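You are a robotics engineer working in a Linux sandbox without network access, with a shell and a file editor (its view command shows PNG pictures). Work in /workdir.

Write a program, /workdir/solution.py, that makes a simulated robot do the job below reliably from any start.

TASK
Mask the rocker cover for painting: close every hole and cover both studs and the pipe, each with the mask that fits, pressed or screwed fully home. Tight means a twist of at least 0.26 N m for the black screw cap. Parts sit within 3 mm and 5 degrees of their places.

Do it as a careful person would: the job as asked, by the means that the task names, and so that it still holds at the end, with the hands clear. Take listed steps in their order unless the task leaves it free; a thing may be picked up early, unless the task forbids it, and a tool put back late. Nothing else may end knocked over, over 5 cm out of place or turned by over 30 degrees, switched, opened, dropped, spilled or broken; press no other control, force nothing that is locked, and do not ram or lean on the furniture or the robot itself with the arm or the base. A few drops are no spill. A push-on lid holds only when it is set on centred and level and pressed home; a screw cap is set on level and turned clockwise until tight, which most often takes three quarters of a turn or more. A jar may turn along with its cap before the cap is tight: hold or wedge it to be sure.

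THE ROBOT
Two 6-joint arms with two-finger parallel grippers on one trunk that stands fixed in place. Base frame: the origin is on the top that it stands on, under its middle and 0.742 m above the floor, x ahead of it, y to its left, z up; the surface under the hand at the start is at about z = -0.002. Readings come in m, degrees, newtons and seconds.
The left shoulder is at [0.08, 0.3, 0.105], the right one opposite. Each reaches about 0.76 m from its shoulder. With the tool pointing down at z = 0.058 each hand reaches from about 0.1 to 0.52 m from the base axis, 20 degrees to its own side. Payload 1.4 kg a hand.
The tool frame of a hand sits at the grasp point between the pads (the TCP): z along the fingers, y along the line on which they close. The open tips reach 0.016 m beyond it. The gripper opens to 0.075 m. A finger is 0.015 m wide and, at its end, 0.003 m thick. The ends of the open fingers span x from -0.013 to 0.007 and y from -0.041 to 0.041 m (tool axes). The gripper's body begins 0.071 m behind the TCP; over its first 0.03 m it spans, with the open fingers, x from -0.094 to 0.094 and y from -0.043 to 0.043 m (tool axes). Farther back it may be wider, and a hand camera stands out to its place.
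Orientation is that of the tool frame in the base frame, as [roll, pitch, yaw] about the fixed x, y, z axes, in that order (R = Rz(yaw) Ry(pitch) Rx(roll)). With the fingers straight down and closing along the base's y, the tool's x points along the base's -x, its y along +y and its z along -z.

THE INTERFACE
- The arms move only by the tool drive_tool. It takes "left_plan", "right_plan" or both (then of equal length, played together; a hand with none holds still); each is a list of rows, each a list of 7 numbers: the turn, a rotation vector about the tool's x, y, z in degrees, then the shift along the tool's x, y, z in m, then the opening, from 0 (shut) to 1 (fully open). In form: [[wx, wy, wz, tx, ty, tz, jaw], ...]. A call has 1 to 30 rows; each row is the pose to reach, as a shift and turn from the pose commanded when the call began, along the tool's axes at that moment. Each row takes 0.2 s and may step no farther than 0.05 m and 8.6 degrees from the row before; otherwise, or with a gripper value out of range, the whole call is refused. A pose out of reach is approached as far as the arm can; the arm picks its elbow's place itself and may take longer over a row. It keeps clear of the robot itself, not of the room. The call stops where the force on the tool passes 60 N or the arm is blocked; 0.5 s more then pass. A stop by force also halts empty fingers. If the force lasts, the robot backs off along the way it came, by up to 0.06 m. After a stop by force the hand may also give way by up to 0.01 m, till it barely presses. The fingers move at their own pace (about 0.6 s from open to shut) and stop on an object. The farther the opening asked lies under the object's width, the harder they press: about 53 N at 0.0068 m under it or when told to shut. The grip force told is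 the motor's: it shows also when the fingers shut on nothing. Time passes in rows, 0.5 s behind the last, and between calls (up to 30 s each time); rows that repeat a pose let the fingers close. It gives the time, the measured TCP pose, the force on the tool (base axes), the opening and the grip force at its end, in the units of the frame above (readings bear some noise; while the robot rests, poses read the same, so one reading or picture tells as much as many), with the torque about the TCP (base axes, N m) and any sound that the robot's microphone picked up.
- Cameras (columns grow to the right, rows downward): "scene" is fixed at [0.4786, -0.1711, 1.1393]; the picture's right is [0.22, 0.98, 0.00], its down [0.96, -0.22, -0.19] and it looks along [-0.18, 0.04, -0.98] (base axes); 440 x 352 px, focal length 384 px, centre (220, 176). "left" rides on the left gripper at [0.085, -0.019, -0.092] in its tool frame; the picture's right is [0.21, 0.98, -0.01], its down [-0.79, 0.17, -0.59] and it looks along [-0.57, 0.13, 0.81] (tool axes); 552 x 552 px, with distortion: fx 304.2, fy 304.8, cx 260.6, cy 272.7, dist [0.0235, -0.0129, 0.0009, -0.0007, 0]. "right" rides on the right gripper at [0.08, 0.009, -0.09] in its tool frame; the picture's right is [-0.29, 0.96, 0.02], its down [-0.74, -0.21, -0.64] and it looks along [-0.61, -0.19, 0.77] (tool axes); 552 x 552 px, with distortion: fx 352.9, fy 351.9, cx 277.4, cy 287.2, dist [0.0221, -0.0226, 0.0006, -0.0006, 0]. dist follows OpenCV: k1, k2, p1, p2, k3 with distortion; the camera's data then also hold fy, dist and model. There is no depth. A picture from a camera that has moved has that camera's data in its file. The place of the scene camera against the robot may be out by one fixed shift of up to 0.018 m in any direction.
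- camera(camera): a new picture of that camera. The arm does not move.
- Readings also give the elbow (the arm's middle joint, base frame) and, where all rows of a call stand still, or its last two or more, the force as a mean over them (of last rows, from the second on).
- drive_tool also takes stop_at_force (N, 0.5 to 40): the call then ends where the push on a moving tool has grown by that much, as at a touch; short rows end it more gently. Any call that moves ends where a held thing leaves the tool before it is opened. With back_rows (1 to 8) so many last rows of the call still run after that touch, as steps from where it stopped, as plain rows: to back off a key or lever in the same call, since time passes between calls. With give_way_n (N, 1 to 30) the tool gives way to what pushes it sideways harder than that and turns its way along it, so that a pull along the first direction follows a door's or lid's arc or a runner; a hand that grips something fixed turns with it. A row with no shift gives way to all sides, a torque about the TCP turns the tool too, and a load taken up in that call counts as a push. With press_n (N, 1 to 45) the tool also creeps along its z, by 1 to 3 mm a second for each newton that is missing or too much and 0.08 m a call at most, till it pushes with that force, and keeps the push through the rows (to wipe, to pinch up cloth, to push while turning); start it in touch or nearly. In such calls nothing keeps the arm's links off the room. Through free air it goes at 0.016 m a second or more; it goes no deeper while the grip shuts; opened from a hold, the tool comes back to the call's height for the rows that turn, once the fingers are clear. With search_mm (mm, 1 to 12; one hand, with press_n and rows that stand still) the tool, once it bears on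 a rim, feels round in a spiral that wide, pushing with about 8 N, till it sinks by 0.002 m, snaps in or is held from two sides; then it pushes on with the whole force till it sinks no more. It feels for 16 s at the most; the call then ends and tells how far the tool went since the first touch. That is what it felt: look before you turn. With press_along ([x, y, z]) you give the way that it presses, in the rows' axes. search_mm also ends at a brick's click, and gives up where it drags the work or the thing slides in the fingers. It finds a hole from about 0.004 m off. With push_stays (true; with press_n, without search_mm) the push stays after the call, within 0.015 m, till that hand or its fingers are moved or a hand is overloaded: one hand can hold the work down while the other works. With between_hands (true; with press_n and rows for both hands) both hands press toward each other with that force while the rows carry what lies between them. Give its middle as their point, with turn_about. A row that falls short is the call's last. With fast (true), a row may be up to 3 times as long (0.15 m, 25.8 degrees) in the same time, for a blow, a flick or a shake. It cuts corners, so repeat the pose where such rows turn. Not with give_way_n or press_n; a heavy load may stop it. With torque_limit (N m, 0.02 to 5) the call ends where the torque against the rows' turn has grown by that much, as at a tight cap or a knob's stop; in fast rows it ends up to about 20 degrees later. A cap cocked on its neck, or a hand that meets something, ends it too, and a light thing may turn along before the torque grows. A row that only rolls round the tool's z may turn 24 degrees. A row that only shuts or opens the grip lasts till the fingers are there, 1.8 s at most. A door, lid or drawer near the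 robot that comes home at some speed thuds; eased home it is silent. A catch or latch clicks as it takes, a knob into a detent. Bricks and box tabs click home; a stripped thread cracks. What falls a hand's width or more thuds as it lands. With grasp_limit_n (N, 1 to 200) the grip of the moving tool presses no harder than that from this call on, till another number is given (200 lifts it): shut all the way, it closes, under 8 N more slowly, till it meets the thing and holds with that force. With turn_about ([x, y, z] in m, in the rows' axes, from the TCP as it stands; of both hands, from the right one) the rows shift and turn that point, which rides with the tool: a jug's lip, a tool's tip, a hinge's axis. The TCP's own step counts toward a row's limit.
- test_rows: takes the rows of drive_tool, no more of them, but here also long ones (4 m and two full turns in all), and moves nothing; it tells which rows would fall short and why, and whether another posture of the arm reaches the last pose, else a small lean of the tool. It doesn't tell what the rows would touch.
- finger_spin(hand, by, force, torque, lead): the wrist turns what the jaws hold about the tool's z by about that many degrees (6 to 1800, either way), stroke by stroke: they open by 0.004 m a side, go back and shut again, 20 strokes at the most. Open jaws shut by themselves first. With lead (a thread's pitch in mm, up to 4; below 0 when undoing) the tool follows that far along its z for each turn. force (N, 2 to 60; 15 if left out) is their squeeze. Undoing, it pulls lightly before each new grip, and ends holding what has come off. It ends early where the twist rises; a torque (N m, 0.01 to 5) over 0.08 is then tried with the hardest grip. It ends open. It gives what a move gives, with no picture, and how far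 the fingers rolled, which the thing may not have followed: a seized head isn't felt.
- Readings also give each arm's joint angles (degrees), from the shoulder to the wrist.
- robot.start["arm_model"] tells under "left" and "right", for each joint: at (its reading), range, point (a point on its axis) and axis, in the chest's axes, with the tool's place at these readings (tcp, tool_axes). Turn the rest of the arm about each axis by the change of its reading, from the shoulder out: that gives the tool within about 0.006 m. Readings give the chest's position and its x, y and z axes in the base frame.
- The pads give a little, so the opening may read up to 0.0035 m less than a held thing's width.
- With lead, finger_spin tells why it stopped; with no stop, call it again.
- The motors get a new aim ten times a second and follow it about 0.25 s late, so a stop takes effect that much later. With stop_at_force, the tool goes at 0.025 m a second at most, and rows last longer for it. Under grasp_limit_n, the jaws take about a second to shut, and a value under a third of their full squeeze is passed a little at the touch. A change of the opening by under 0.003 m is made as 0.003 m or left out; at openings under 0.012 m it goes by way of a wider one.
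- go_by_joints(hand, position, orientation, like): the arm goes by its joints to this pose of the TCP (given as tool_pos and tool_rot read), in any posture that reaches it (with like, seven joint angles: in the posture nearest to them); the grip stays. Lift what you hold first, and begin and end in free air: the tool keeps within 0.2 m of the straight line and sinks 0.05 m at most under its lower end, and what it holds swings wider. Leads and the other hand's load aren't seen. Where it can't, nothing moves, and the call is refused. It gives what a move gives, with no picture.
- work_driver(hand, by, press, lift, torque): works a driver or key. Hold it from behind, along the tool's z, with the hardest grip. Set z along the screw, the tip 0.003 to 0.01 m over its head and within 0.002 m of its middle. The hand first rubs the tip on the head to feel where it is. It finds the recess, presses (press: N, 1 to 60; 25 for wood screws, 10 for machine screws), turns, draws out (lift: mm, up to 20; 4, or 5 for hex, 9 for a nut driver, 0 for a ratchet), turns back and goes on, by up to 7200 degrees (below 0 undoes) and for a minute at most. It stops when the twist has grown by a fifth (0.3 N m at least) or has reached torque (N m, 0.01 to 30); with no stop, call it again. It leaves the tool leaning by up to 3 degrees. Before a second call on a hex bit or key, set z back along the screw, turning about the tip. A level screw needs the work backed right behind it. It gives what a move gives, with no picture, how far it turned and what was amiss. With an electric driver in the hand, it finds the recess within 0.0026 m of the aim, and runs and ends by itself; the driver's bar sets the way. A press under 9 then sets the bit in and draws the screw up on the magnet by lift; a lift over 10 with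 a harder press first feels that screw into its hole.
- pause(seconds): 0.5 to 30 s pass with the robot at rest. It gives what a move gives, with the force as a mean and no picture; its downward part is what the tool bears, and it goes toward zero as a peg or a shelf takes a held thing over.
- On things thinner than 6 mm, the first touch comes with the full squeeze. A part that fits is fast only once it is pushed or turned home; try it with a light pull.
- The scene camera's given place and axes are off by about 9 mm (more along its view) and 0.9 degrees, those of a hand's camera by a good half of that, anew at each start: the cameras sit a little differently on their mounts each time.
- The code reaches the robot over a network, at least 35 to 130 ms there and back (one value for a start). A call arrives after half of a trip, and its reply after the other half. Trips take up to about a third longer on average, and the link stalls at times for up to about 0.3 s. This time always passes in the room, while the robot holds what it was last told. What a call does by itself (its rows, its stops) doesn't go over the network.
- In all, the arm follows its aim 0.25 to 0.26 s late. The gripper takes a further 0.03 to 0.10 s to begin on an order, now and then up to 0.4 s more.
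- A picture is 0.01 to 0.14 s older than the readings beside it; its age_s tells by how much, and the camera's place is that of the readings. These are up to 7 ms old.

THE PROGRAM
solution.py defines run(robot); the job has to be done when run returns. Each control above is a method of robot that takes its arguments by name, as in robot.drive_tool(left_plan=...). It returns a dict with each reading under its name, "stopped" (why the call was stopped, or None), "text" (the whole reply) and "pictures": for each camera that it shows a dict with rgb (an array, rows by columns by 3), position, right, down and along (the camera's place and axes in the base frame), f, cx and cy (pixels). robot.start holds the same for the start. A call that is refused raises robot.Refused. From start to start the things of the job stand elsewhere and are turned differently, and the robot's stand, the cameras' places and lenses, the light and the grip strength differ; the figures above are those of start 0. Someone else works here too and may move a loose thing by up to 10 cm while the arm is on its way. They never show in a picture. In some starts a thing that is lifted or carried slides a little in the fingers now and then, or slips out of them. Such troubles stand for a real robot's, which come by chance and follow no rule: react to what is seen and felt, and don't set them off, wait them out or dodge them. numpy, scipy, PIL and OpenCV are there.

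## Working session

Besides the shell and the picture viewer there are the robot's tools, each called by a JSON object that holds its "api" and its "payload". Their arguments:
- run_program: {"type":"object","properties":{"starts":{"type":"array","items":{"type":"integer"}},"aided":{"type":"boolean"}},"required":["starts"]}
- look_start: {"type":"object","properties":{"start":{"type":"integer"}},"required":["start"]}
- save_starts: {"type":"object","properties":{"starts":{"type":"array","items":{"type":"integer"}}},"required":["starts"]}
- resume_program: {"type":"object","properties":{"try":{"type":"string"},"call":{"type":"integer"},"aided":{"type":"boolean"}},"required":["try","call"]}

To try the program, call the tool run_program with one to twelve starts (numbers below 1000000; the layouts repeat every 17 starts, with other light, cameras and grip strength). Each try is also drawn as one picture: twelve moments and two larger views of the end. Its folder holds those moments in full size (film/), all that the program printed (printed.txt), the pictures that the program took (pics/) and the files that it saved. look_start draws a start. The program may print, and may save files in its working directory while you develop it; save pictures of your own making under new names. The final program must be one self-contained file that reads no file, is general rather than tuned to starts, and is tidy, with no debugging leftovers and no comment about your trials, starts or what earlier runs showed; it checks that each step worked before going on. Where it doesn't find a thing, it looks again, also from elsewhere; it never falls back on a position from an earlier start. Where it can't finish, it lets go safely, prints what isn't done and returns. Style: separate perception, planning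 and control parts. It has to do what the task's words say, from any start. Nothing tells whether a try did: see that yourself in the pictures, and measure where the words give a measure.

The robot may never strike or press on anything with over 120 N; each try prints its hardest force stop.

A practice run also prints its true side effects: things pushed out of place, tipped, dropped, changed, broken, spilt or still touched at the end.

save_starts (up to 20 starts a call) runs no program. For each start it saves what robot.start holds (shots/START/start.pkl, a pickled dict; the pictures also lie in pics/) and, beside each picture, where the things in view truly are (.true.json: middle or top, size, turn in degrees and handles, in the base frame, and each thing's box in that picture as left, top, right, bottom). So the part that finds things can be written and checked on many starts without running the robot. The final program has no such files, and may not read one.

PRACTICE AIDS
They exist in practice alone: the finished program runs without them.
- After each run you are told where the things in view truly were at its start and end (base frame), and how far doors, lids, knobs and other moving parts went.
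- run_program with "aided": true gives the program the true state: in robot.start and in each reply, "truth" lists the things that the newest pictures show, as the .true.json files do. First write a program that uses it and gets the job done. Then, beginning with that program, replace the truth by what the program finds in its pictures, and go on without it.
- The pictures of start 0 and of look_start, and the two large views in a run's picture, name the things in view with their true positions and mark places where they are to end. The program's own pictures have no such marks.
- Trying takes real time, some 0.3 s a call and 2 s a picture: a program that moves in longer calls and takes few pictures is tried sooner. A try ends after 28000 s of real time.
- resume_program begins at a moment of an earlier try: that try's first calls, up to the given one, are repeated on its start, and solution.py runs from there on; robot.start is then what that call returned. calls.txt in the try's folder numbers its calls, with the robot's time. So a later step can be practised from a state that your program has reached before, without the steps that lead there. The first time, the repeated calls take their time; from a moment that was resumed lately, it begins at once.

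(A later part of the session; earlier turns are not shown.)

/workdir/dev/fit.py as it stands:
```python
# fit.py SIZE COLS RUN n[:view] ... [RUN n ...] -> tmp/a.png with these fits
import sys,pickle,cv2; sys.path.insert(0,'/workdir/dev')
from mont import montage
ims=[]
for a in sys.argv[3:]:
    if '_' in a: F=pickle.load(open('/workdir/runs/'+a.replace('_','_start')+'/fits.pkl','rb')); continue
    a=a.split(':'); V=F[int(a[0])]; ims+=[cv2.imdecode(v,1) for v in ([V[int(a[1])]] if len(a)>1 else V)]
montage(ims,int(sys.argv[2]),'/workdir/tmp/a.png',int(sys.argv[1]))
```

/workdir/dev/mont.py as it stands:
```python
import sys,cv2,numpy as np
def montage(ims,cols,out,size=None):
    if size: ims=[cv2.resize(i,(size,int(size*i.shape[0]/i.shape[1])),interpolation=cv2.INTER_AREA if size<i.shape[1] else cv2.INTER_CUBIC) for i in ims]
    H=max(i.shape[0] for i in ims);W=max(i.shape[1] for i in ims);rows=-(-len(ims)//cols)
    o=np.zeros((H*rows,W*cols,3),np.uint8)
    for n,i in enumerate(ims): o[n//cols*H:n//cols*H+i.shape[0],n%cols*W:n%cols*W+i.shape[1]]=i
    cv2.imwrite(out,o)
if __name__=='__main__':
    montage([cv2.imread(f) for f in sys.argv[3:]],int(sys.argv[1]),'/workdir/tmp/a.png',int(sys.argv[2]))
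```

```bash
cd /workdir && wc runs/019_start6/trace.txt && head -c 16000 runs/019_start6/trace.txt | cut -c1-230
```

```text
  495  7421 40171 runs/019_start6/trace.txt

[87 t112] next black screw cap [443.8 -421.1 12.0] 0.179 1
[90 t115] examine #0 black [443.0 -419.4 14.6] tilt 3 ov 0.95 0
[90 t115] plan right -0.469 True 10 [-16 36 77 63 6 44]
[93 t117] examine #1 black [443.4 -420.5 14.5] tilt 3 ov 0.94 0
[97 t124] grip [0.8 -0.0 0.3] 10.9 10.9 51.3
[99 t125] held #2 black tilt 5 ov 0.94 [1.0 -0.1 0.7 -0.9 1.3 -0.3]
[102 t129] held #3 black tilt 0 ov 0.66 [0.0 -0.1 0.4 0.1 -0.4 -0.1]
[108 t135] held #4 black tilt 2 ov 0.73 [-0.0 -0.1 0.1 -0.0 0.1 0.0]
[108 t135] entry [0.0 4.0] [-2.5 3.9 -0.8] 6.2 true 0.074 2
[114 t141] held #5 black tilt 3 ov 0.76 [0.1 0.2 2.6 0.3 -4.1 -0.2]
[114 t141] entry [0.0 0.0] [2.4 -0.4 -8.0] 3.9 true 0.07 0
[118 t146] seated #6 black tilt 3 ov 0.77 [-0.4 0.1 4.6]
[121 t148] seated #7 black tilt 2 ov 0.82 [-0.4 0.1 4.6]
[124] screw 5/0.02/10.9 10/0.09/10.9 15/0.04/10.9 20/0.07/10.9 25/0.07/10.9 30/0.05/10.9 35/0.07/10.9 40/0.05/10.9 45/0.07/10.9 50/0.05/10.9 55/0.03/10.9 60/0.06/10.9 65/0.06/10.9 70/0.08/10.9 75/0.04/10.9 80/0.04/10.9
[146 t175] seated #8 black tilt 3 ov 0.91 [-0.0 -0.5 3.8]
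[149] screw 5/0.06/10.9 10/0.08/10.9 15/0.06/10.9 20/0.07/10.9 25/0.05/10.9 30/0.05/10.9 35/0.05/10.9 40/0.04/10.9 45/0.08/10.9 50/0.08/10.9 55/0.03/10.9 60/0.03/10.9 65/0.08/10.9 70/0.04/10.9 75/0.06/10.9 80/0.09/10.9 85/0.08/10.
[193 t220] seated #9 black tilt 3 ov 0.85 [-0.1 -0.5 2.5]
[196] screw 5/0.04/10.9 10/0.05/10.9 15/0.07/10.9 20/0.09/10.9 25/0.03/10.9 30/0.08/10.9 35/0.04/10.9 40/0.04/10.9 45/0.06/10.9 50/0.04/10.9 55/0.07/10.9 60/0.07/10.9 65/0.06/10.9 70/0.04/10.9 75/0.07/10.9 80/0.08/10.9 85/0.05/10.
[238 t263] seated #10 black tilt 3 ov 0.77 [-0.1 -0.5 0.8]
[241] screw 5/0.03/10.9 10/0.08/10.9 15/0.07/10.9 20/0.05/10.9 25/0.07/10.9 30/0.09/10.9 35/0.06/10.9 40/0.06/10.9 45/0.02/10.9 50/0.07/10.9 55/0.06/10.9 60/0.09/10.9 65/0.07/10.9 70/0.07/10.9 75/0.06/10.9 80/0.06/10.9 85/0.08/10.
[283 t306] seated #11 black tilt 3 ov 0.87 [-0.1 -0.5 -0.5]
[286] screw 5/0.08/10.9 10/0.11/10.9 15/0.16/10.9 20/0.24/10.9 25/0.31/10.9 30/0.38/10.9 35/0.42/10.9 40/0.64/10.9
[298 t322] seated #12 black tilt 2 ov 0.88 [-0.3 -0.3 -0.8]
[298 t322] next blue bung [484.9 246.9 12.0] 0.0111 1
[301 t325] examine #13 blue [475.5 247.6 18.0] tilt 0 ov 0.99 0
[301 t325] plan left -0.646 True 0 [-2 40 70 68 -2 -43]
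[304 t328] examine #14 blue [474.4 248.2 18.4] tilt 0 ov 0.98 0
[307 t333] grip [0.1 0.3 -0.7] 14.9 13 50.7
[309 t335] held #15 blue tilt 1 ov 0.96 [-1.2 0.1 0.0 0.2 0.1 0.1]
[314 t341] held #16 blue tilt 2 ov 0.95 [0.3 0.0 0.2 0.6 -2.7 -0.0]
[321 t348] held #17 blue tilt 2 ov 0.95 [0.0 0.1 0.2 0.1 -0.7 -0.0]
[321 t348] entry [0.0 0.0] [1.0 -0.3 -5.3] 6.3 true 0.062 5
[323] press 6/10.3/9.1 13/5.4/7.6 20/2.8/19.1 27/-1.39/24.8/snap
[336 t392] seated #18 blue tilt 1 ov 0.97 [0.1 0.0 -0.1]
[336 t392] next blue bung [92.4 -153.4 12.0] 0.0277 1
[339 t396] examine #19 blue [97.3 -148.9 17.1] tilt 0 ov 0.99 0
[339 t396] plan right -0.708 True 0 [71 -9 134 56 0 8]
[342 t399] examine #20 blue [96.8 -150.1 16.7] tilt 0 ov 0.99 0
[346 t405] grip [0.1 0.0 -0.5] 14.9 13 51
[348 t407] held #21 blue tilt 0 ov 0.96 [-0.4 -0.3 0.5 -0.0 -0.1 0.0]
[353 t413] held #22 blue tilt 2 ov 0.94 [0.0 0.2 0.2 0.3 -0.8 -0.1]
[360 t420] held #23 blue tilt 2 ov 0.92 [0.0 0.0 0.1 0.3 -0.3 0.1]
[360 t420] entry [0.0 0.0] [0.4 -0.4 -5.7] 5.7 true 0.063 2
[362] press 6/9.2/7.3 13/4.1/6.9 20/1.9/16.7 27/-2.7/24.6/snap
[374 t462] seated #24 blue tilt 1 ov 0.97 [-0.4 0.0 -0.5]
[374 t462] next blue bung [146.3 174.7 12.0] 0.0471 1
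[377 t466] examine #25 blue [147.0 165.4 17.5] tilt 0 ov 0.98 0
[377 t466] plan left -0.0128 True 0 [-53 -13 136 55 -1 -12]
[380 t470] examine #26 blue [147.8 165.8 18.3] tilt 0 ov 0.98 0
[383 t475] grip [-0.4 0.5 0.1] 14.9 13 51.1
[384 t476] stopped stopped in row 5 (left hand): the held thing left the tool; the commanded pose is now the measured one []
[386 t478] SETBACK blue bung stopped in row 5 (left hand): the held thing left the tool; the commanded pose is now the measured one ['pick', 'rise', 'reach', 'travel', 'command']
[386 t478] next blue bung [122.1 -228.7 12.0] 0.109 1
[389 t480] examine #27 blue [117.5 -232.8 16.9] tilt 1 ov 0.97 0
[389 t480] plan right 0.0429 True 0 [33 -27 147 62 0 34]
[390 t480] test right hand would fall short: row 5 (row 5: the arm would meet the robot's body; short by 0.006 m and 4.0 degrees; no clear posture reaches the last pose from here; it does with the tool turned by [-10.0, 11.0, 0.0]
[391 t480] test right hand would fall short: row 5 (row 5: the arm would meet the robot's body; short by 0.009 m and 2.0 degrees; no clear posture reaches the last pose from here; it does with the tool turned by [-10.0, 11.0, 0.0]
[392 t480] test right hand would fall short: row 6 (row 6: the arm would meet the robot's body; short by 0.012 m and 2.0 degrees; no clear posture reaches the last pose from here; it does with the tool turned by [-10.0, 11.0, 0.0]
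[393 t480] test right hand would fall short: row 7 (row 7: the arm would meet the robot's body; short by 0.017 m and 5.0 degrees; no clear posture reaches the last pose from here; it does with the tool turned by [-10.0, 11.0, 0.0]
[394 t480] test right hand would fall short: row 6 (row 6: the arm would meet the robot's body; short by 0.012 m and 2.0 degrees; no clear posture reaches the last pose from here; it does with the tool turned by [-10.0, 11.0, 0.0]
[395 t480] test right hand would fall short: row 8 (row 8: the arm would meet the robot's body; short by 0.012 m and 2.0 degrees; no clear posture reaches the last pose from here; it does with the tool turned by [-10.0, 11.0, 0.0]
[396 t480] test right hand would fall short: row 8 (row 8: the arm would meet the robot's body; short by 0.016 m and 4.0 degrees; no clear posture reaches the last pose from here; it does with the tool turned by [-10.0, 11.0, 0.0]
[397 t480] test right hand would fall short: row 8 (row 8: the arm would meet the robot's body; short by 0.012 m and 2.0 degrees; no clear posture reaches the last pose from here; it does with the tool turned by [-10.0, 11.0, 0.0]
[397 t480] SETBACK blue bung no free way ['pick', 'go', 'travel']
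[398 t483] next blue bung [117.5 -232.8 16.9] 0.109 2
[401 t485] examine #28 blue [118.0 -232.3 17.3] tilt 1 ov 0.98 0
[401 t485] plan right 0.0467 True 0 [33 -29 147 62 0 34]
[402 t485] test right hand would fall short: row 4 (row 4: the arm would meet the robot's body; short by 0.01 m and 5.0 degrees; no clear posture reaches the last pose from here; it does with the tool turned by [-30.0, 0.0, 1.0] d
[403 t485] test right hand would fall short: row 5 (row 5: the arm would meet the robot's body; short by 0.013 m and 2.0 degrees; no clear posture reaches the last pose from here; it does with the tool turned by [-30.0, 0.0, 1.0] 
[404 t485] test right hand would fall short: row 6 (row 6: the arm would meet the robot's body; short by 0.016 m and 2.0 degrees; no clear posture reaches the last pose from here; it does with the tool turned by [-30.0, 0.0, 1.0] 
[405 t485] test right hand would fall short: row 6 (row 6: the arm would meet the robot's body; short by 0.019 m and 5.0 degrees; no clear posture reaches the last pose from here; it does with the tool turned by [-30.0, 0.0, 1.0] 
[406 t485] test right hand would fall short: row 6 (row 6: the arm would meet the robot's body; short by 0.016 m and 2.0 degrees; no clear posture reaches the last pose from here; it does with the tool turned by [-30.0, 0.0, 1.0] 
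[407 t485] test right hand would fall short: row 8 (row 8: the arm would meet the robot's body; short by 0.016 m and 3.0 degrees; no clear posture reaches the last pose from here; it does with the tool turned by [-30.0, 0.0, 1.0] 
[408 t485] test right hand would fall short: row 8 (row 8: the arm would meet the robot's body; short by 0.018 m and 5.0 degrees; no clear posture reaches the last pose from here; it does with the tool turned by [-30.0, 0.0, 1.0] 
[409 t485] test right hand would fall short: row 8 (row 8: the arm would meet the robot's body; short by 0.015 m and 2.0 degrees; no clear posture reaches the last pose from here; it does with the tool turned by [-30.0, 0.0, 1.0] 
[409 t485] SETBACK blue bung no free way ['pick', 'go', 'travel']
[410 t487] next orange sensor mask [529.0 162.2 12.0] 0.159 1
[413 t492] examine #29 orange [524.5 160.4 16.4] tilt 17 ov 0.95 0
[413 t492] plan left 0.0693 True 0 [-27 49 60 71 -18 99]
[417 t499] examine #30 orange [524.0 160.0 15.2] tilt 19 ov 0.98 0
[417 t499] plan left -0.0657 True 0 [-17 41 68 58 -17 -65]
[421 t507] examine #31 orange [524.7 160.3 15.0] tilt 20 ov 0.98 0
[425 t513] grip [0.5 0.2 0.3] 11.9 10.5 51
[427 t515] held #32 orange tilt 19 ov 0.96 [0.3 0.3 0.2 0.3 0.1 -0.2]
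[433 t525] held #33 orange tilt 1 ov 0.97 [0.0 -0.3 -0.1 0.2 0.4 0.6]
[442 t534] held #34 orange tilt 2 ov 0.97 [0.1 0.2 2.2 -0.1 -0.9 0.4]
[442 t534] entry [0.0 0.0] [-0.4 0.2 -13.7] 1.4 true 0.052 2
[444] press 6/-1.7/8.5 13/-2.5/14 20/-3.4/20.4 27/-5.6/24.7/snap
[457 t578] seated #35 orange tilt 1 ov 0.98 [-0.0 0.3 -0.7]
[457 t578] next red pipe cap [374.0 391.1 33.8] 0.163 1
[460 t582] examine #36 red [368.1 388.2 35.3] tilt 0 ov 0.97 21.8
[460 t582] plan left -1.07 True 0 [17 21 97 60 -3 -1]
[463 t586] examine #37 red [368.2 388.7 35.2] tilt 0 ov 0.96 21.8
[467 t593] grip [-0.3 0.5 0.0] 20.8 15.2 6.1
[469 t595] held #38 red tilt 1 ov 0.95 [-0.2 0.1 -0.2 -0.1 -0.1 0.0]
[472 t598] held #39 red tilt 35 ov 0.83 [2.7 -0.9 10.5 -2.1 -35.0 -0.6]
[475 t602] held #40 red tilt 47 ov 0.88 [6.2 0.1 3.0 -2.1 -46.6 -3.2]
[475 t602] SETBACK red pipe cap it can't be brought over a seat ['advance', 'insert', 'bring_over']
[477 t604] held #41 red tilt 48 ov 0.95 [0.2 -0.0 0.1 -0.2 -0.6 -1.7]
[483 t617] handover [224.8 -53.7 119.9] [-60 -21 145 -8 8 13] [23 -9 124 52 -63 -75] 30
[484 t617] held #42 red tilt 146 ov 0.98 [0.1 -0.5 0.2 0.8 0.0 -0.3]
[485 t617] offered #43 red tilt 146 ov 0.54 [0.2 3.7 -2.1]
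[490 t628] grip [-0.2 -0.3 0.2] 20.8 18 10.4
[493 t634] SETBACK red pipe cap it has slipped out of the fingers ['advance', 'measure_held']
[493 t634] next green stud cap [322.6 -295.6 33.8] 0.0786 1
[496 t638] examine #44 green [320.4 -298.9 32.6] tilt 0 ov 0.95 21.8
[496 t638] plan right -0.36 True 10 [3 3 119 48 0 -3]
[499 t641] examine #45 green [320.5 -299.1 32.4] tilt 0 ov 0.93 21.8
[504 t650] grip [0.3 -0.1 -0.2] 12.9 7.7 30.4
[506 t652] held #46 green tilt 0 ov 0.91 [-0.4 -0.0 -0.1 0.2 -0.6 -0.1]
[509 t655] held #47 green tilt 1 ov 0.91 [-0.0 -0.0 0.1 0.2 -0.4 -0.1]
[515 t661] held #48 green tilt 2 ov 0.92 [-0.1 0.0 -0.3 -0.0 -0.8 -0.0]
[515 t661] entry [0.0 0.0] [-1.0 -0.6 -13.4] -0.3 true 0.064 2
[516] press 4/1.5/4.5 4/1.8/5.8
[519 t671] held #49 green tilt 4 ov 0.94 [0.1 0.1 1.4 -0.2 3.3 0.0]
[523 t675] seated #50 green tilt 3 ov 0.89 [-0.6 -0.6 1.3]
[526 t677] seated #51 green tilt 1 ov 0.87 [-0.1 -0.2 1.5]
[530] press 6/2/8.3 13/1.42/13.7 20/0.26/19.3/snap
[536 t690] seated #52 green tilt 1 ov 0.86 [-0.2 -0.2 0.5]
[536 t690] next green stud cap [339.1 363.4 33.8] 0.36 1
[539 t693] examine #53 green [337.2 361.6 32.5] tilt 1 ov 0.90 21.8
[539 t693] plan left -0.307 True 0 [12 13 108 56 -2 12]
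[542 t698] examine #54 green [336.7 361.3 32.4] tilt 1 ov 0.91 21.8
[545 t704] grip [-0.4 -0.9 0.3] 12.9 8.1 25.6
[547 t706] held #55 green tilt 0 ov 0.92 [0.1 0.0 0.0 -0.1 0.1 0.0]
[552 t712] held #56 green tilt 1 ov 0.91 [0.1 0.1 0.2 0.1 -0.5 -0.0]
[563 t723] held #57 green tilt 2 ov 0.90 [-0.0 0.1 -0.7 -0.2 -1.4 0.0]
[563 t723] entry [0.0 0.0] [-0.5 0.5 -14.6] -0.2 true 0.064 1
[564] press 4/1.8/7 4/1.7/7.4
[567 t734] held #58 green tilt 1 ov 0.91 [-0.0 -0.0 0.2 0.1 -0.6 0.0]
[571 t738] seated #59 green tilt 0 ov 0.91 [-0.0 -0.2 2.0]
[574 t741] seated #60 green tilt 0 ov 0.90 [-0.0 -0.0 2.0]
[582 t750] seated #61 green tilt 0 ov 0.91 [0.1 -0.1 0.5]
[582 t750] next yellow bung [203.0 -362.0 12.0] 0.179 1
[585 t753] examine #62 yellow [204.4 -363.6 8.2] tilt 96 ov 0.93 0
[585 t753] plan right 4 False 90 [-3 -24 149 48 -2 -67]
[586 t753] test right hand would fall short: row 2, 3, 4, 5, 6, 7, 8, 9, 10, 11, 12, 13, 14 (row 2: the arm would meet the robot's body; short by 0.001 m and 7.0 degrees; another posture of the arm reaches the last pose)
[589 t758] examine #63 yellow [204.6 -363.2 8.6] tilt 99 ov 0.94 0
[596 t768] grip [0.6 -0.5 0.9] 7.43 6.2 50.8
[598 t770] held #64 yellow tilt 101 ov 0.97 [0.8 -0.2 0.1 -0.0 -2.0 1.4]
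[605 t783] handover [378.3 19.1 111.8] [25 35 79 58 -47 86] [-24 -7 117 28 17 -55] 0
[606 t783] held #65 yellow tilt 46 ov 0.92 [-0.3 0.1 -0.1 0.0 -0.9 0.0]
[607 t783] offered #66 yellow tilt 46 ov 0.85 [1.1 -0.5 1.1]
[610 t788] grip [-0.5 -0.4 -0.4] 11.9 10.5 51
[614 t793] held #67 yellow tilt 55 ov 0.81 [3.2 0.2 1.5 -0.4 -25.3 -0.2]
[619 t801] held #68 yellow tilt 26 ov 0.88 [-3.4 -0.2 -0.6 0.4 26.6 -0.1]
[622 t805] held #69 yellow tilt 1 ov 0.95 [-0.2 0.0 -0.0 -0.8 0.1 0.1]
[630 t812] held #70 yellow tilt 2 ov 0.95 [0.0 0.0 0.0 0.1 -2.7 -0.0]
[630 t812] entry [0.0 0.0] [-0.2 0.4 -4.1] 6.8 true 0.06 1
[632] press 6/9.5/5.3 13/5.2/8.9 20/3/19.1 27/-1.6/23.4/snap
[645 t857] seated #71 yellow tilt 2 ov 0.95 [-0.1 -0.4 0.2]
[645 t857] next blue bung [163.3 146.1 12.0] 0.0725 1
[648 t859] examine #72 blue [162.1 141.7 14.9] tilt 67 ov 0.97 0
[648 t859] plan left 3.15 True 50 [-73 22 113 72 -26 -36]
[651 t863] examine #73 blue [162.6 141.8 15.0] tilt 67 ov 0.97 0
[658 t872] grip [0.2 -1.1 0.6] 14.9 13.3 51
[660 t874] held #74 blue tilt 70 ov 0.94 [5.2 0.2 3.1 -1.6 0.9 1.8]
[663 t878] held #75 blue tilt 1 ov 0.79 [-0.4 -0.2 0.2 0.1 -0.4 -0.2]
[669 t884] held #76 blue tilt 1 ov 0.50 [-0.0 -0.0 0.1 0.4 0.3 -0.5]
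[669 t884] entry [0.0 0.0] [1.2 -0.6 -3.5] 5.5 true 0.064 2
[671] press 6/10.6/5.9 13/3.2/9.8 20/-5.3/17.2
[677 t913] stopped None ["left hand out of reach, approached as far as the arm can: row 10 (row 10: the arm would meet the robot's body; short by 0.01 m and 3.0 degrees)"]
[679 t915] SETBACK blue bung the arm fell short ['advance', 'insert', 'push_in', 'press', 'command']
[681 t917] held #77 blue tilt 4 ov 0.87 [-0.2 0.2 1.2 0.5 3.0 -1.0]
[686 t929] handover [169.7 -25.9 86.5] [-47 22 92 63 35 -20] [85 -17 128 48 16 -92] 90
[687 t929] held #78 blue tilt 72 ov 0.93 [-0.4 0.1 0.3 -0.1 -0.1 -0.4]
[688 t929] offered #79 blue tilt 71 ov 0.94 [0.1 0.7 -1.2]
[694 t937] grip [0.8 0.6 0.0] 20.8 21.7 51.2
[698 t942] held #80 blue tilt 73 ov 0.97 [-0.3 -0.2 -0.0 -0.3 -2.5 -0.6]
[706 t964] handover [268.5 -117.6 116.4] [15 3 115 64 -34 69] [-75 -12 136 -2 -13 89] 10
[707 t964] held #81 blue tilt 59 ov 0.96 [-0.2 0.3 0.2 -0.3 1.2 -0.6]
[708 t964] offered #82 blue tilt 58 ov 0.91 [-0.4 -1.0 1.9]
[712 t970] grip [0.1 0.3 -0.3] 14.9 13.9 51.2
[716 t975] held #83 blue tilt 58 ov 0.97 [0.6 0.2 0.2 0.4 0.1
```

```bash
cd /workdir && tail -c +16000 runs/019_start6/trace.txt | grep -v " test " | cut -c1-170 | awk '/no way to grip/{n++; if(n>8) next} {print}' | head -150
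```

```text
1 -0.0]
[721 t982] held #84 blue tilt 1 ov 0.95 [0.1 -0.0 -0.1 -0.6 0.1 -0.0]
[729 t990] held #85 blue tilt 12 ov 0.93 [0.1 -0.1 0.1 0.0 10.9 -0.1]
[729 t990] entry [0.0 0.0] [1.5 4.5 -4.6] 5.1 true 0.063 2
[731] press 6/9.8/7 13/5.8/11.1 20/2.7/17.8 27/-3.9/23 34/-5.2/33.3 41/-5.9/44 48/-7/46.8 48/-7/48.5
[745 t1036] held #86 blue tilt 36 ov 0.87 [3.6 0.2 -3.4 -0.0 -35.6 0.3]
[758 t1051] held #87 blue tilt 3 ov 0.91 [0.0 -0.1 2.8 0.2 -1.2 -0.0]
[758 t1051] entry [0.0 0.0] [7.7 -11.3 0.4] 4.3 true 0.069 24
[773 t1067] held #88 blue tilt 4 ov 0.90 [0.0 0.0 -0.1 0.1 -0.5 -0.0]
[773 t1067] entry [1.0 0.0] [13.0 -19.0 -2.6] 9.5 true 0.068 25
[775] press 6/13.9/9.6 13/12.1/12.2 20/10.4/21.9 27/8.7/27 34/3.7/31.7 41/2.5/41.8 48/1.42/47.1 48/1.42/46.9
[788 t1107] held #89 blue tilt 7 ov 0.90 [0.0 0.1 0.2 0.1 -0.4 -0.0]
[801 t1120] held #90 blue tilt 5 ov 0.90 [0.0 0.0 -0.2 0.1 -0.3 0.0]
[801 t1120] entry [-1.0 0.0] [12.2 -19.9 -1.5] 5.1 true 0.068 25
[815 t1135] held #91 blue tilt 4 ov 0.91 [0.0 0.0 0.2 0.1 -0.6 0.0]
[815 t1135] entry [0.0 1.0] [12.9 -20.0 -1.0] 8.3 true 0.068 26
[829 t1150] held #92 blue tilt 5 ov 0.90 [0.0 0.1 0.9 0.0 -0.4 -0.0]
[829 t1150] entry [0.0 -1.0] [13.1 -22.4 -2.8] 8.4 true 0.067 26
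[830] press 6/13.4/9.5 13/11.9/15 20/10.9/21.7 27/8.9/27.7 34/3.9/32.2 41/2.8/41.4 48/1.9/48.9 48/1.9/49.1
[843 t1188] held #93 blue tilt 7 ov 0.89 [-0.0 0.0 -0.5 0.1 -0.4 0.1]
[859 t1205] held #94 blue tilt 5 ov 0.87 [0.0 0.1 1.4 -0.1 0.1 0.0]
[859 t1205] entry [2.0 0.0] [16.0 -23.0 -5.8] 13 true 0.066 28
[860] press 6/11.9/9.5 13/11/10.9 20/9.7/21.4 27/7.6/27.3 34/2.8/33.2 41/1.6/41.4 48/0.55/48.3 48/0.55/49.3
[873 t1243] held #95 blue tilt 8 ov 0.90 [-0.0 0.0 -1.9 0.2 -0.9 0.1]
[886 t1256] held #96 blue tilt 7 ov 0.88 [0.1 0.0 1.8 -0.1 0.0 -0.0]
[886 t1256] entry [-2.0 0.0] [15.6 -26.8 -4.8] 6.1 true 0.066 27
[887] press 6/11.7/6.5 13/10.5/12 20/9.5/20 27/7.4/26.9 34/2.7/34.3 41/1.37/41.1 48/0.36/48.5 48/0.26/48.5
[900 t1294] held #97 blue tilt 7 ov 0.88 [-0.0 0.0 -1.7 0.2 -0.3 0.0]
[913 t1308] held #98 blue tilt 7 ov 0.91 [0.1 0.1 2.3 -0.1 0.2 -0.0]
[913 t1308] entry [1.2 1.0] [18.0 -27.5 -5.7] 5.5 true 0.066 28
[914] press 6/11/8.5 13/10/12.4 20/8.6/21.1 27/7.2/27.6 34/2.3/33.5 41/0.88/41.2 48/-0.53/47.2 48/-0.52/49.4
[927 t1345] held #99 blue tilt 7 ov 0.91 [0.0 0.0 -0.7 -0.0 0.0 0.0]
[940 t1358] held #100 blue tilt 7 ov 0.91 [0.1 -0.0 0.9 -0.1 0.1 -0.0]
[940 t1358] entry [-1.2 -1.0] [16.2 -29.3 -5.4] 4.6 true 0.066 27
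[941] press 6/10.5/8.9 13/9.8/13.2 20/8.7/18.9 27/6.8/27.2 34/1.9/33.2 41/0.53/40.6 48/-0.46/48.9 48/-0.46/50.2
[954 t1396] held #101 blue tilt 7 ov 0.88 [-0.0 -0.0 -2.2 0.1 -0.4 0.1]
[968 t1411] held #102 blue tilt 7 ov 0.90 [0.1 0.1 2.2 -0.1 0.4 -0.1]
[968 t1411] entry [1.2 -1.0] [18.8 -27.2 -6.0] 8.2 true 0.066 29
[969] press 6/10.5/8.2 13/9.6/12.5 20/8.5/21.2 27/6.6/28.9 34/1.7/33.3 41/0.51/40.6 48/-0.68/46.2 48/-0.68/47.1
[982 t1448] held #103 blue tilt 7 ov 0.90 [0.1 -0.0 0.4 -0.1 0.1 -0.0]
[996 t1463] held #104 blue tilt 7 ov 0.91 [0.0 -0.0 -0.4 -0.1 -0.0 -0.0]
[996 t1463] entry [-1.2 1.0] [18.1 -30.8 -5.5] 4.3 true 0.066 28
[997] press 6/10.7/10.4 13/9.7/13 20/8.4/21.2 27/6.5/27.7 34/1.6/33.9 41/0.32/41.9 48/-0.67/47.9 48/-0.78/49.6
[1010 t1501] held #105 blue tilt 7 ov 0.88 [-0.0 -0.0 -1.7 0.1 -0.1 0.0]
[1024 t1516] held #106 blue tilt 7 ov 0.91 [0.1 0.0 1.7 -0.1 0.3 -0.1]
[1024 t1516] entry [3.0 0.0] [19.3 -26.9 -6.1] 7.6 true 0.066 29
[1025] press 6/10.7/8.3 13/9.7/14.3 20/8.4/18 27/6.1/28.2 34/1.5/34 41/0.13/42.4 48/-0.78/47.9 48/-0.78/50.2
[1038 t1553] held #107 blue tilt 7 ov 0.90 [0.1 -0.1 2.1 -0.1 0.5 -0.1]
[1051 t1566] held #108 blue tilt 8 ov 0.91 [0.1 0.1 -1.4 -0.2 0.3 -0.1]
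[1051 t1566] entry [-3.0 0.0] [17.0 -32.8 -5.9] 0.7 true 0.066 27
[1052] press 6/10.4/7.2 13/9.4/13 20/8.3/19 27/5.8/27.6 34/1.3/32.8 41/0.2/42.1 48/-1/48.5 48/-1.1/50
[1065 t1604] held #109 blue tilt 8 ov 0.90 [0.0 -0.0 -0.9 -0.1 0.0 -0.0]
[1066 t1606] SETBACK blue bung it does not find its seat ['advance', 'insert']
[1068 t1608] held #110 blue tilt 15 ov 0.89 [-0.7 0.1 -0.8 0.1 -0.9 -0.0]
[1072 t1614] held #111 blue tilt 2 ov 0.87 [-0.2 0.2 -0.9 -0.1 -1.4 0.2]
[1076 t1619] held #112 blue tilt 3 ov 0.89 [0.2 -0.1 4.0 -0.1 1.2 0.0]
[1076 t1619] entry [0.0 0.0] [-2.8 -1.4 -8.7] 4.4 true 0.065 36
[1078] press 6/4.8/8.3 13/-0.37/10.1 20/-2/20.8 27/-6.5/25.5 34/-9.7/35.7 41/-11/42.7 48/-12.2/50.1 48/-12.3/49
[1092 t1664] held #113 blue tilt 1 ov 0.90 [0.1 0.0 -0.9 -0.1 0.8 -0.1]
[1096 t1669] seated #114 blue tilt 0 ov 0.80 [0.3 0.1 19.3]
[1099 t1671] seated #115 blue tilt 2 ov 0.84 [-0.2 -0.2 13.6]
[1107] press 6/7.8/7.3 13/6.5/12.6 20/4.9/19.1 27/1.9/26.6 34/-3.6/32 41/-5.4/41.3 48/-6.8/48.4 48/-6.9/49.6
[1118 t1696] seated #116 blue tilt 2 ov 0.95 [-0.5 -0.3 6.9]
[1121 t1698] seated #117 blue tilt 3 ov 0.96 [-0.6 -0.3 7.5]
[1125] press 6/4.4/8.9 13/3.5/16.3 20/1.9/20.6 27/-0.77/26.2 34/-5.6/33.8 41/-7.1/42.8 48/-8.5/50.8 48/-8.7/49.4
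[1136 t1718] seated #118 blue tilt 3 ov 0.94 [-0.6 -0.4 7.5]
[1136 t1718] next red pipe cap [205.5 -31.8 12.0] 0.112 1
[1141 t1726] hollow -0.449 0.903
[1141 t1726] examine #119 red [204.4 -33.8 10.0] tilt 91 ov 0.98 0
[1141 t1726] SETBACK red pipe cap no way to grip it ['pick']
[1141 t1726] next red pipe cap [204.4 -33.8 10.0] 0.229 2
[1144 t1729] hollow -0.408 0.906
[1144 t1729] examine #120 red [204.7 -33.2 10.0] tilt 91 ov 0.98 0
[1144 t1729] SETBACK red pipe cap no way to grip it ['pick']
[1144 t1729] next yellow bung [333.6 257.0 33.8] 0.184 1
[1147 t1732] examine #121 yellow [343.3 240.2 7.9] tilt 97 ov 0.89 0
[1147 t1732] SETBACK yellow bung no way to grip it ['pick']
[1147 t1732] next yellow bung [299.6 456.7 12.0] 0.197 1
[1150 t1735] examine #122 yellow [296.1 453.6 7.3] tilt 97 ov 0.93 0
[1150 t1735] SETBACK yellow bung no way to grip it ['pick']
[1150 t1735] next yellow bung [361.5 -426.6 33.8] 0.4 1
[1153 t1739] examine #123 yellow [361.8 -450.2 7.4] tilt 100 ov 0.64 0
[1153 t1739] SETBACK yellow bung no way to grip it ['pick']
[1153 t1739] next yellow bung [296.1 453.6 7.3] 0.116 2
[1156 t1742] examine #124 yellow [297.1 453.6 7.0] tilt 98 ov 0.93 0
[1156 t1742] SETBACK yellow bung no way to grip it ['pick']
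[1156 t1742] next yellow bung [343.3 240.2 7.9] 0.184 2
[1159 t1745] examine #125 yellow [343.6 240.8 7.4] tilt 97 ov 0.85 0
[1159 t1745] SETBACK yellow bung no way to grip it ['pick']
[1159 t1745] next yellow bung [361.8 -450.2 7.4] 0.4 2
[1162 t1748] examine #126 yellow [360.8 -447.0 8.6] tilt 122 ov 0.88 0
[1162 t1748] plan right 4.61 False 70 [-27 27 95 57 -18 -34]
[1165 t1751] examine #127 yellow [360.9 -445.7 8.2] tilt 99 ov 0.90 0
[1165 t1751] SETBACK yellow bung no way to grip it ['pick']
[1170 t1760] next blue bung [118.0 -232.3 17.3] 0.109 3
[1173 t1764] examine #128 blue [117.0 -230.6 17.6] tilt 1 ov 0.97 0
[1173 t1764] plan left 2.73 True -10 [-77 55 44 75 7 -113]
[1183 t1768] SETBACK blue bung no free way ['pick', 'go', 'travel']
[1184 t1770] next yellow bung [297.1 453.6 7.0] 0.116 3
[1187 t1772] examine #129 yellow [296.6 453.2 6.7] tilt 98 ov 0.93 0
[1190 t1776] next red pipe cap [204.7 -33.2 10.0] 0.229 3
[1193 t1780] hollow -0.476 0.834
[1193 t1780] examine #130 red [205.7 -33.5 9.9] tilt 89 ov 0.99 0
[1193 t1780] next yellow bung [343.6 240.8 7.4] 0.184 3
[1196 t1783] examine #131 yellow [344.2 243.0 7.8] tilt 98 ov 0.84 0
[1196 t1783] next yellow bung [319.7 256.0 18.9] 0.4 1
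[1199 t1785] examine #132 yellow [339.7 243.3 13.9] tilt 100 ov 0.79 6.93
[1199 t1785] next yellow bung [339.7 243.3 13.9] 0.4 2
[1202 t1787] examine #133 yellow [344.2 242.5 7.8] tilt 98 ov 0.79 0
[1209 t1801] next yellow bung [360.9 -445.7 8.2] 0.4 3
[1212 t1806] examine #134 yellow [360.5 -445.8 8.5] tilt 100 ov 0.92 0
[1212 t1806] plan right 4.53 False 90 [-27 26 98 53 -14 -19]
[1215 t1808] examine #135 yellow [360.5 -446.1 8.5] tilt 100 ov 0.91 0
[1223 t1818] grip [-0.7 1.0 0.8] 7.43 6.2 50.9
[1225 t1820] held #136 yellow tilt 100 ov 0.94 [0.1 -0.1 0.1 -0.1 -0.7 -0.5]
[1230 t1834] handover [236.7 -85.7 98.5] [28 -5 122 53 -23 73] [-92 -8 150 -25 -42 85] 10
[1231 t1834] held #137 yellow tilt 73 ov 0.94 [-0.1 0.2 0.0 -0.1 -0.7 -0.5]
[1232 t1834] offered #138 yellow tilt 71 ov 0.88 [-0.1 -0.6 1.2]
[1237 t1841] grip [0.1 -0.7 -0.6] 11.9 10.2 51.6
[1241 t1846] held #139 yellow tilt 71 ov 0.80 [1.0 0.1 0.6 0.3 1.9 0.1]
[1246 t1854] held #140 yellow tilt 1 ov 0.86 [0.3 0.4 0.2 -0.1 -0.6 0.2]
[1254 t1862] held #141 yellow tilt 1 ov 0.82 [0.0 0.0 0.1 -0.2 0.3 0.0]
[1254 t1862] entry [0.0 0.0] [0.2 0.0 -4.4] 3.7 true 0.06 1
[1256] press 6/8.1/5.8 13/3.3/7.4 20/0.86/18.3 27/-2.8/25 34/-10.3/29.9/snap
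[1269 t1906] seated #142 yellow tilt 2 ov 0.93 [-0.3 0.2 -1.3]
[1285 t1929] next yellow bung [344.2 242.5 7.8] 0.4 3
[1288 t1934] examine #143 yellow [342.7 240.5 7.8] tilt 98 ov 0.87 0
[1294 t1940] next blue bung [117.0 -230.6 17.6] 0.109 4
[1297 t1945] examine #144 blue [117.2 -231.1 17.7] tilt 0 ov 0.97 0
[1297 t1945] plan left 2.64 True -10 [-76 55 44 74 7 -110]
[1307 t1949] SETBACK blue bung no free way ['pick', 'go', 'travel']
[1308 t1951] next red pipe cap [205.7 -33.5 9.9] 0.229 4
[1313 t1959] hollow -0.428 0.915
[1313 t1959] examine #145 red [204.5 -33.3 9.7] tilt 92 ov 0.98 0
[1313 t1959] next yellow bung [296.6 453.2 6.7] 0.116 4
[1316 t1962] examine #146 yellow [296.9 455.3 7.3] tilt 97 ov 0.94 0
[1322 t1968] next yellow bung [342.7 240.5 7.8] 0.4 4
[1325 t1970] examine #147 yellow [343.8 241.2 7.2] tilt 97 ov 0.90 0
[1328 t1973] next blue bung [117.2 -231.1 17.7] 0.109 5
[1331 t1977] examine #148 blue [117.7 -232.2 17.6] tilt 0 ov 0.97 0
[1331 t1977] plan right 2.83 True 0 [37 -26 146 62 0 28]
[1335 t1984] examine #149 blue [118.3 -230.8 17.8] tilt 0 ov 0.98 0
[1338 t1989] grip [-0.1 0.3 -0.2] 14.9 13 51.4
[1340 t1990] held #150 blue tilt 1 ov 0.94 [-0.4 -0.3 0.5 -0.0 -0.2 0.1]
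[1345 t1997] held #151 blue tilt 2 ov 0.93 [0.1 -0.0 0.3 -0.7 -1.9 0.0]
[1350 t2002] held #152 blue tilt 2 ov 0.91 [-0.0 0.0 0.1 0.1 -0.5 0.0]
[1350 t2002] entry [0.0 0.0] [0.0 -0.3 -4.9] 3.5 true 0.063 2
[1352] press 6/9.4/5.9 13/3.7/8.8 20/1.18/17.6 27/-4.3/23.9/snap
[1364 t2043] seated #153 blue tilt 1 ov 0.97 [-0.3 0.1 -0.1]
[1398 t2091] next yellow bung [296.9 455.3 7.3] 0.116 5
```

View /workdir/runs/019_start6/film.png

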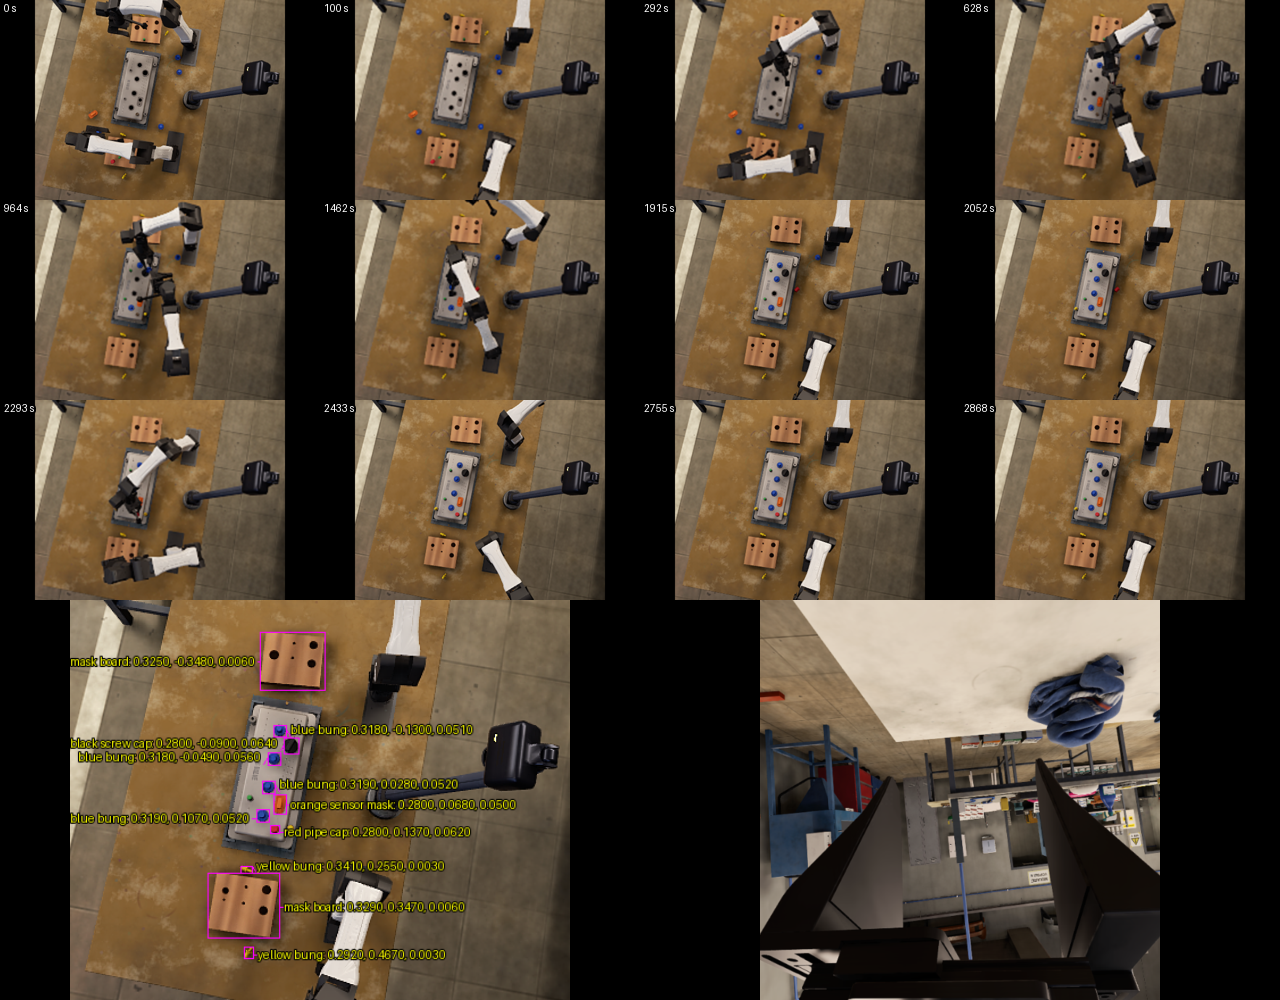

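```bash
cd /workdir && awk '/^\[1398 t2091/{p=1} p' runs/019_start6/trace.txt | grep -v " test \|yellow" | cut -c1-200 | head -90; python dev/fit.py 200 6 019_6 38 39 40 41 42 43 74 75 76 77 84 85 86 87 88 89 95 112 113 114 115 116 118 121
```

```text
[1404 t2099] next red pipe cap [204.5 -33.3 9.7] 0.229 5
[1407 t2104] examine #155 red [204.0 -33.4 10.9] tilt 86 ov 0.96 0
[1407 t2104] SETBACK red pipe cap no way to grip it ['pick']
[1423 t2127] next red pipe cap [204.0 -33.4 10.9] 0.229 6
[1426 t2130] hollow -0.462 0.706
[1426 t2130] examine #158 red [204.5 -32.8 10.5] tilt 91 ov 0.78 0
[1426 t2130] plan left 6.96 False 70 [-80 37 82 67 -18 43]
[1433 t2145] examine #159 red [204.7 -33.7 11.0] tilt 90 ov 0.87 0
[1436 t2151] grip [-0.8 0.5 0.4] 20.8 13 7.4
[1438 t2153] held #160 red tilt 91 ov 0.92 [0.6 0.3 -0.1 0.1 -0.4 0.5]
[1443 t2166] handover [297.9 115.3 105.6] [-6 6 120 56 42 -68] [63 -2 144 -30 18 77] 20
[1444 t2166] held #161 red tilt 67 ov 0.57 [0.3 0.0 -0.3 0.3 0.5 0.0]
[1445 t2166] offered #162 red tilt 66 ov 0.66 [0.8 0.9 1.1]
[1449 t2173] grip [-0.2 -0.5 1.2] 20.8 18.9 9.6
[1453 t2178] held #163 red tilt 75 ov 0.86 [6.1 0.0 6.0 4.4 -40.5 -1.1]
[1458 t2186] held #164 red tilt 4 ov 0.93 [-0.9 0.0 -1.1 1.4 3.8 0.9]
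[1461 t2188] held #165 red tilt 2 ov 0.95 [0.1 0.3 0.1 1.4 0.9 0.2]
[1470 t2198] held #166 red tilt 3 ov 0.93 [-0.0 0.3 -1.4 -0.5 3.0 0.1]
[1470 t2198] entry [0.0 0.0] [-1.1 0.6 -0.3] 5.2 true 0.087 37
[1477 t2206] held #167 red tilt 2 ov 0.95 [0.0 0.1 -0.6 -0.1 0.6 0.1]
[1477 t2206] entry [0.0 0.0] [-1.9 1.5 -0.6] 7.9 true 0.087 34
[1484 t2214] held #168 red tilt 2 ov 0.97 [-0.0 0.0 -0.1 0.1 -1.5 0.1]
[1484 t2214] entry [1.0 0.0] [-1.6 0.5 -0.3] 6.5 true 0.087 34
[1494 t2226] held #169 red tilt 1 ov 0.96 [0.0 0.0 -0.5 0.1 0.4 0.0]
[1494 t2226] entry [-1.0 0.0] [0.4 0.2 0.1] 6.2 true 0.087 35
[1503 t2236] held #170 red tilt 1 ov 0.97 [0.0 0.0 0.3 0.0 -0.2 0.0]
[1503 t2236] entry [0.0 1.0] [-0.4 0.5 -0.6] 3 true 0.087 34
[1516 t2250] held #171 red tilt 2 ov 0.96 [0.0 0.0 0.1 0.0 0.1 0.0]
[1516 t2250] entry [0.0 -1.0] [-2.6 -0.4 -0.7] 4.8 true 0.087 34
[1524 t2259] held #172 red tilt 1 ov 0.95 [0.0 0.0 -0.7 0.0 -0.3 0.0]
[1524 t2259] entry [2.0 0.0] [-2.1 2.1 0.3] 3.8 true 0.087 34
[1532 t2268] held #173 red tilt 2 ov 0.97 [0.0 0.0 0.8 0.1 -1.1 0.1]
[1532 t2268] entry [-2.0 0.0] [1.8 -1.6 -1.6] 3.5 true 0.087 33
[1540 t2277] held #174 red tilt 2 ov 0.95 [0.0 0.1 -1.5 -0.1 0.8 0.0]
[1540 t2277] entry [1.2 1.0] [-1.4 2.4 1.1] 4.2 true 0.087 35
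[1547 t2286] held #175 red tilt 2 ov 0.97 [0.1 -0.0 0.5 0.0 0.2 0.1]
[1547 t2286] entry [-1.2 -1.0] [-0.9 -1.1 -1.3] 4 true 0.087 33
[1554 t2294] held #176 red tilt 1 ov 0.96 [0.0 0.0 -0.4 0.1 0.1 0.0]
[1554 t2294] entry [1.2 -1.0] [-1.8 1.5 0.2] 3 true 0.087 34
[1561 t2302] held #177 red tilt 2 ov 0.96 [0.0 0.0 0.6 0.1 -0.9 0.0]
[1561 t2302] entry [-1.2 1.0] [1.2 -0.1 -1.1] 3.9 true 0.087 32
[1567 t2309] held #178 red tilt 2 ov 0.96 [0.0 0.1 -1.2 -0.1 0.8 0.0]
[1567 t2309] entry [3.0 0.0] [-2.4 1.9 0.7] 3.4 true 0.087 35
[1576 t2319] held #179 red tilt 2 ov 0.97 [0.1 -0.0 0.9 0.1 -0.7 0.0]
[1576 t2319] entry [-3.0 0.0] [1.7 -1.4 -1.8] 2.2 true 0.087 32
[1577 t2320] SETBACK red pipe cap it does not find its seat ['advance', 'insert']
[1579 t2322] held #180 red tilt 3 ov 0.97 [0.2 -0.0 0.0 0.2 -0.9 0.2]
[1582 t2324] held #181 red tilt 1 ov 0.91 [-0.3 0.0 -0.7 -0.5 1.6 -0.0]
[1591 t2333] held #182 red tilt 1 ov 0.94 [0.0 0.0 -0.4 -0.0 0.6 0.0]
[1591 t2333] entry [0.0 0.0] [-0.1 0.3 0.8] 5.6 true 0.087 33
[1597 t2340] held #183 red tilt 1 ov 0.92 [0.0 0.0 -0.3 -0.0 0.8 0.0]
[1597 t2340] entry [0.0 0.0] [-1.3 -0.1 -0.2] 6.3 true 0.087 32
[1605 t2349] held #184 red tilt 2 ov 0.93 [0.0 0.0 -0.1 0.0 0.8 0.0]
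[1605 t2349] entry [1.0 0.0] [-1.8 1.6 -0.1] 3.8 true 0.087 31
[1611 t2356] held #185 red tilt 8 ov 0.96 [0.1 0.5 -6.3 -1.1 8.3 0.2]
[1611 t2356] entry [-1.0 0.0] [-0.5 0.5 5.8] 4.5 true 0.087 29
[1621 t2368] held #186 red tilt 2 ov 0.91 [0.1 0.1 0.9 -0.2 1.8 0.1]
[1621 t2368] entry [0.0 1.0] [-3.0 -1.4 -2.0] 5.6 true 0.086 19
[1630 t2378] held #187 red tilt 2 ov 0.93 [-0.2 0.6 -3.6 -1.1 -1.4 -0.0]
[1630 t2378] entry [0.0 -1.0] [-1.2 0.0 -9.2] 2 true 0.074 8
[1631] press 4/10.2/3.2 4/9.1/1.8
[1634 t2388] held #188 red tilt 0 ov 0.96 [-0.0 -0.0 -1.5 -0.1 -0.3 0.0]
[1638 t2392] seated #189 red tilt 1 ov 0.95 [-0.2 0.1 -0.2]
[1643 t2400] seated #190 red tilt 1 ov 0.96 [-0.3 -0.1 -0.1]
[1647] press 6/-0.94/7.8 13/-1.8/13.3/snap
[1652 t2411] seated #191 red tilt 1 ov 0.96 [-0.3 0.2 -1.8]
[1748 t2533] plan left 2.86 True -10 [-17 -15 146 16 -1 63]
[1800 t2586] seated #214 blue tilt 5 ov 0.96 [-1.0 -0.7 3.8]
[1804] press 6/7.4/8 13/6.4/13.7 20/3.4/21.7 27/-1.3/26.7 34/-5.1/35.4 41/-6.3/42 48/-7.3/49.6 48/-7.5/50
[1815 t2607] seated #215 blue tilt 6 ov 0.98 [-0.1 -1.6 1.4]
[1818 t2609] seated #216 blue tilt 7 ov 0.98 [-0.1 -1.8 1.5]
[1830] press 6/4.3/10.1 13/3.3/13.5 20/1.8/22.1 27/-0.58/26.7 34/-5.8/33.1 41/-7.3/42.2 48/-8.5/47.1 48/-8.6/49.6
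[1841 t2637] seated #217 blue tilt 5 ov 0.98 [-0.0 -1.3 0.9]
[1899 t2721] SETBACK search no place to look from ['look_around', 'go_viewing']
[2007 t2867] sounds [] real 3.55e+03 cpu 114
```

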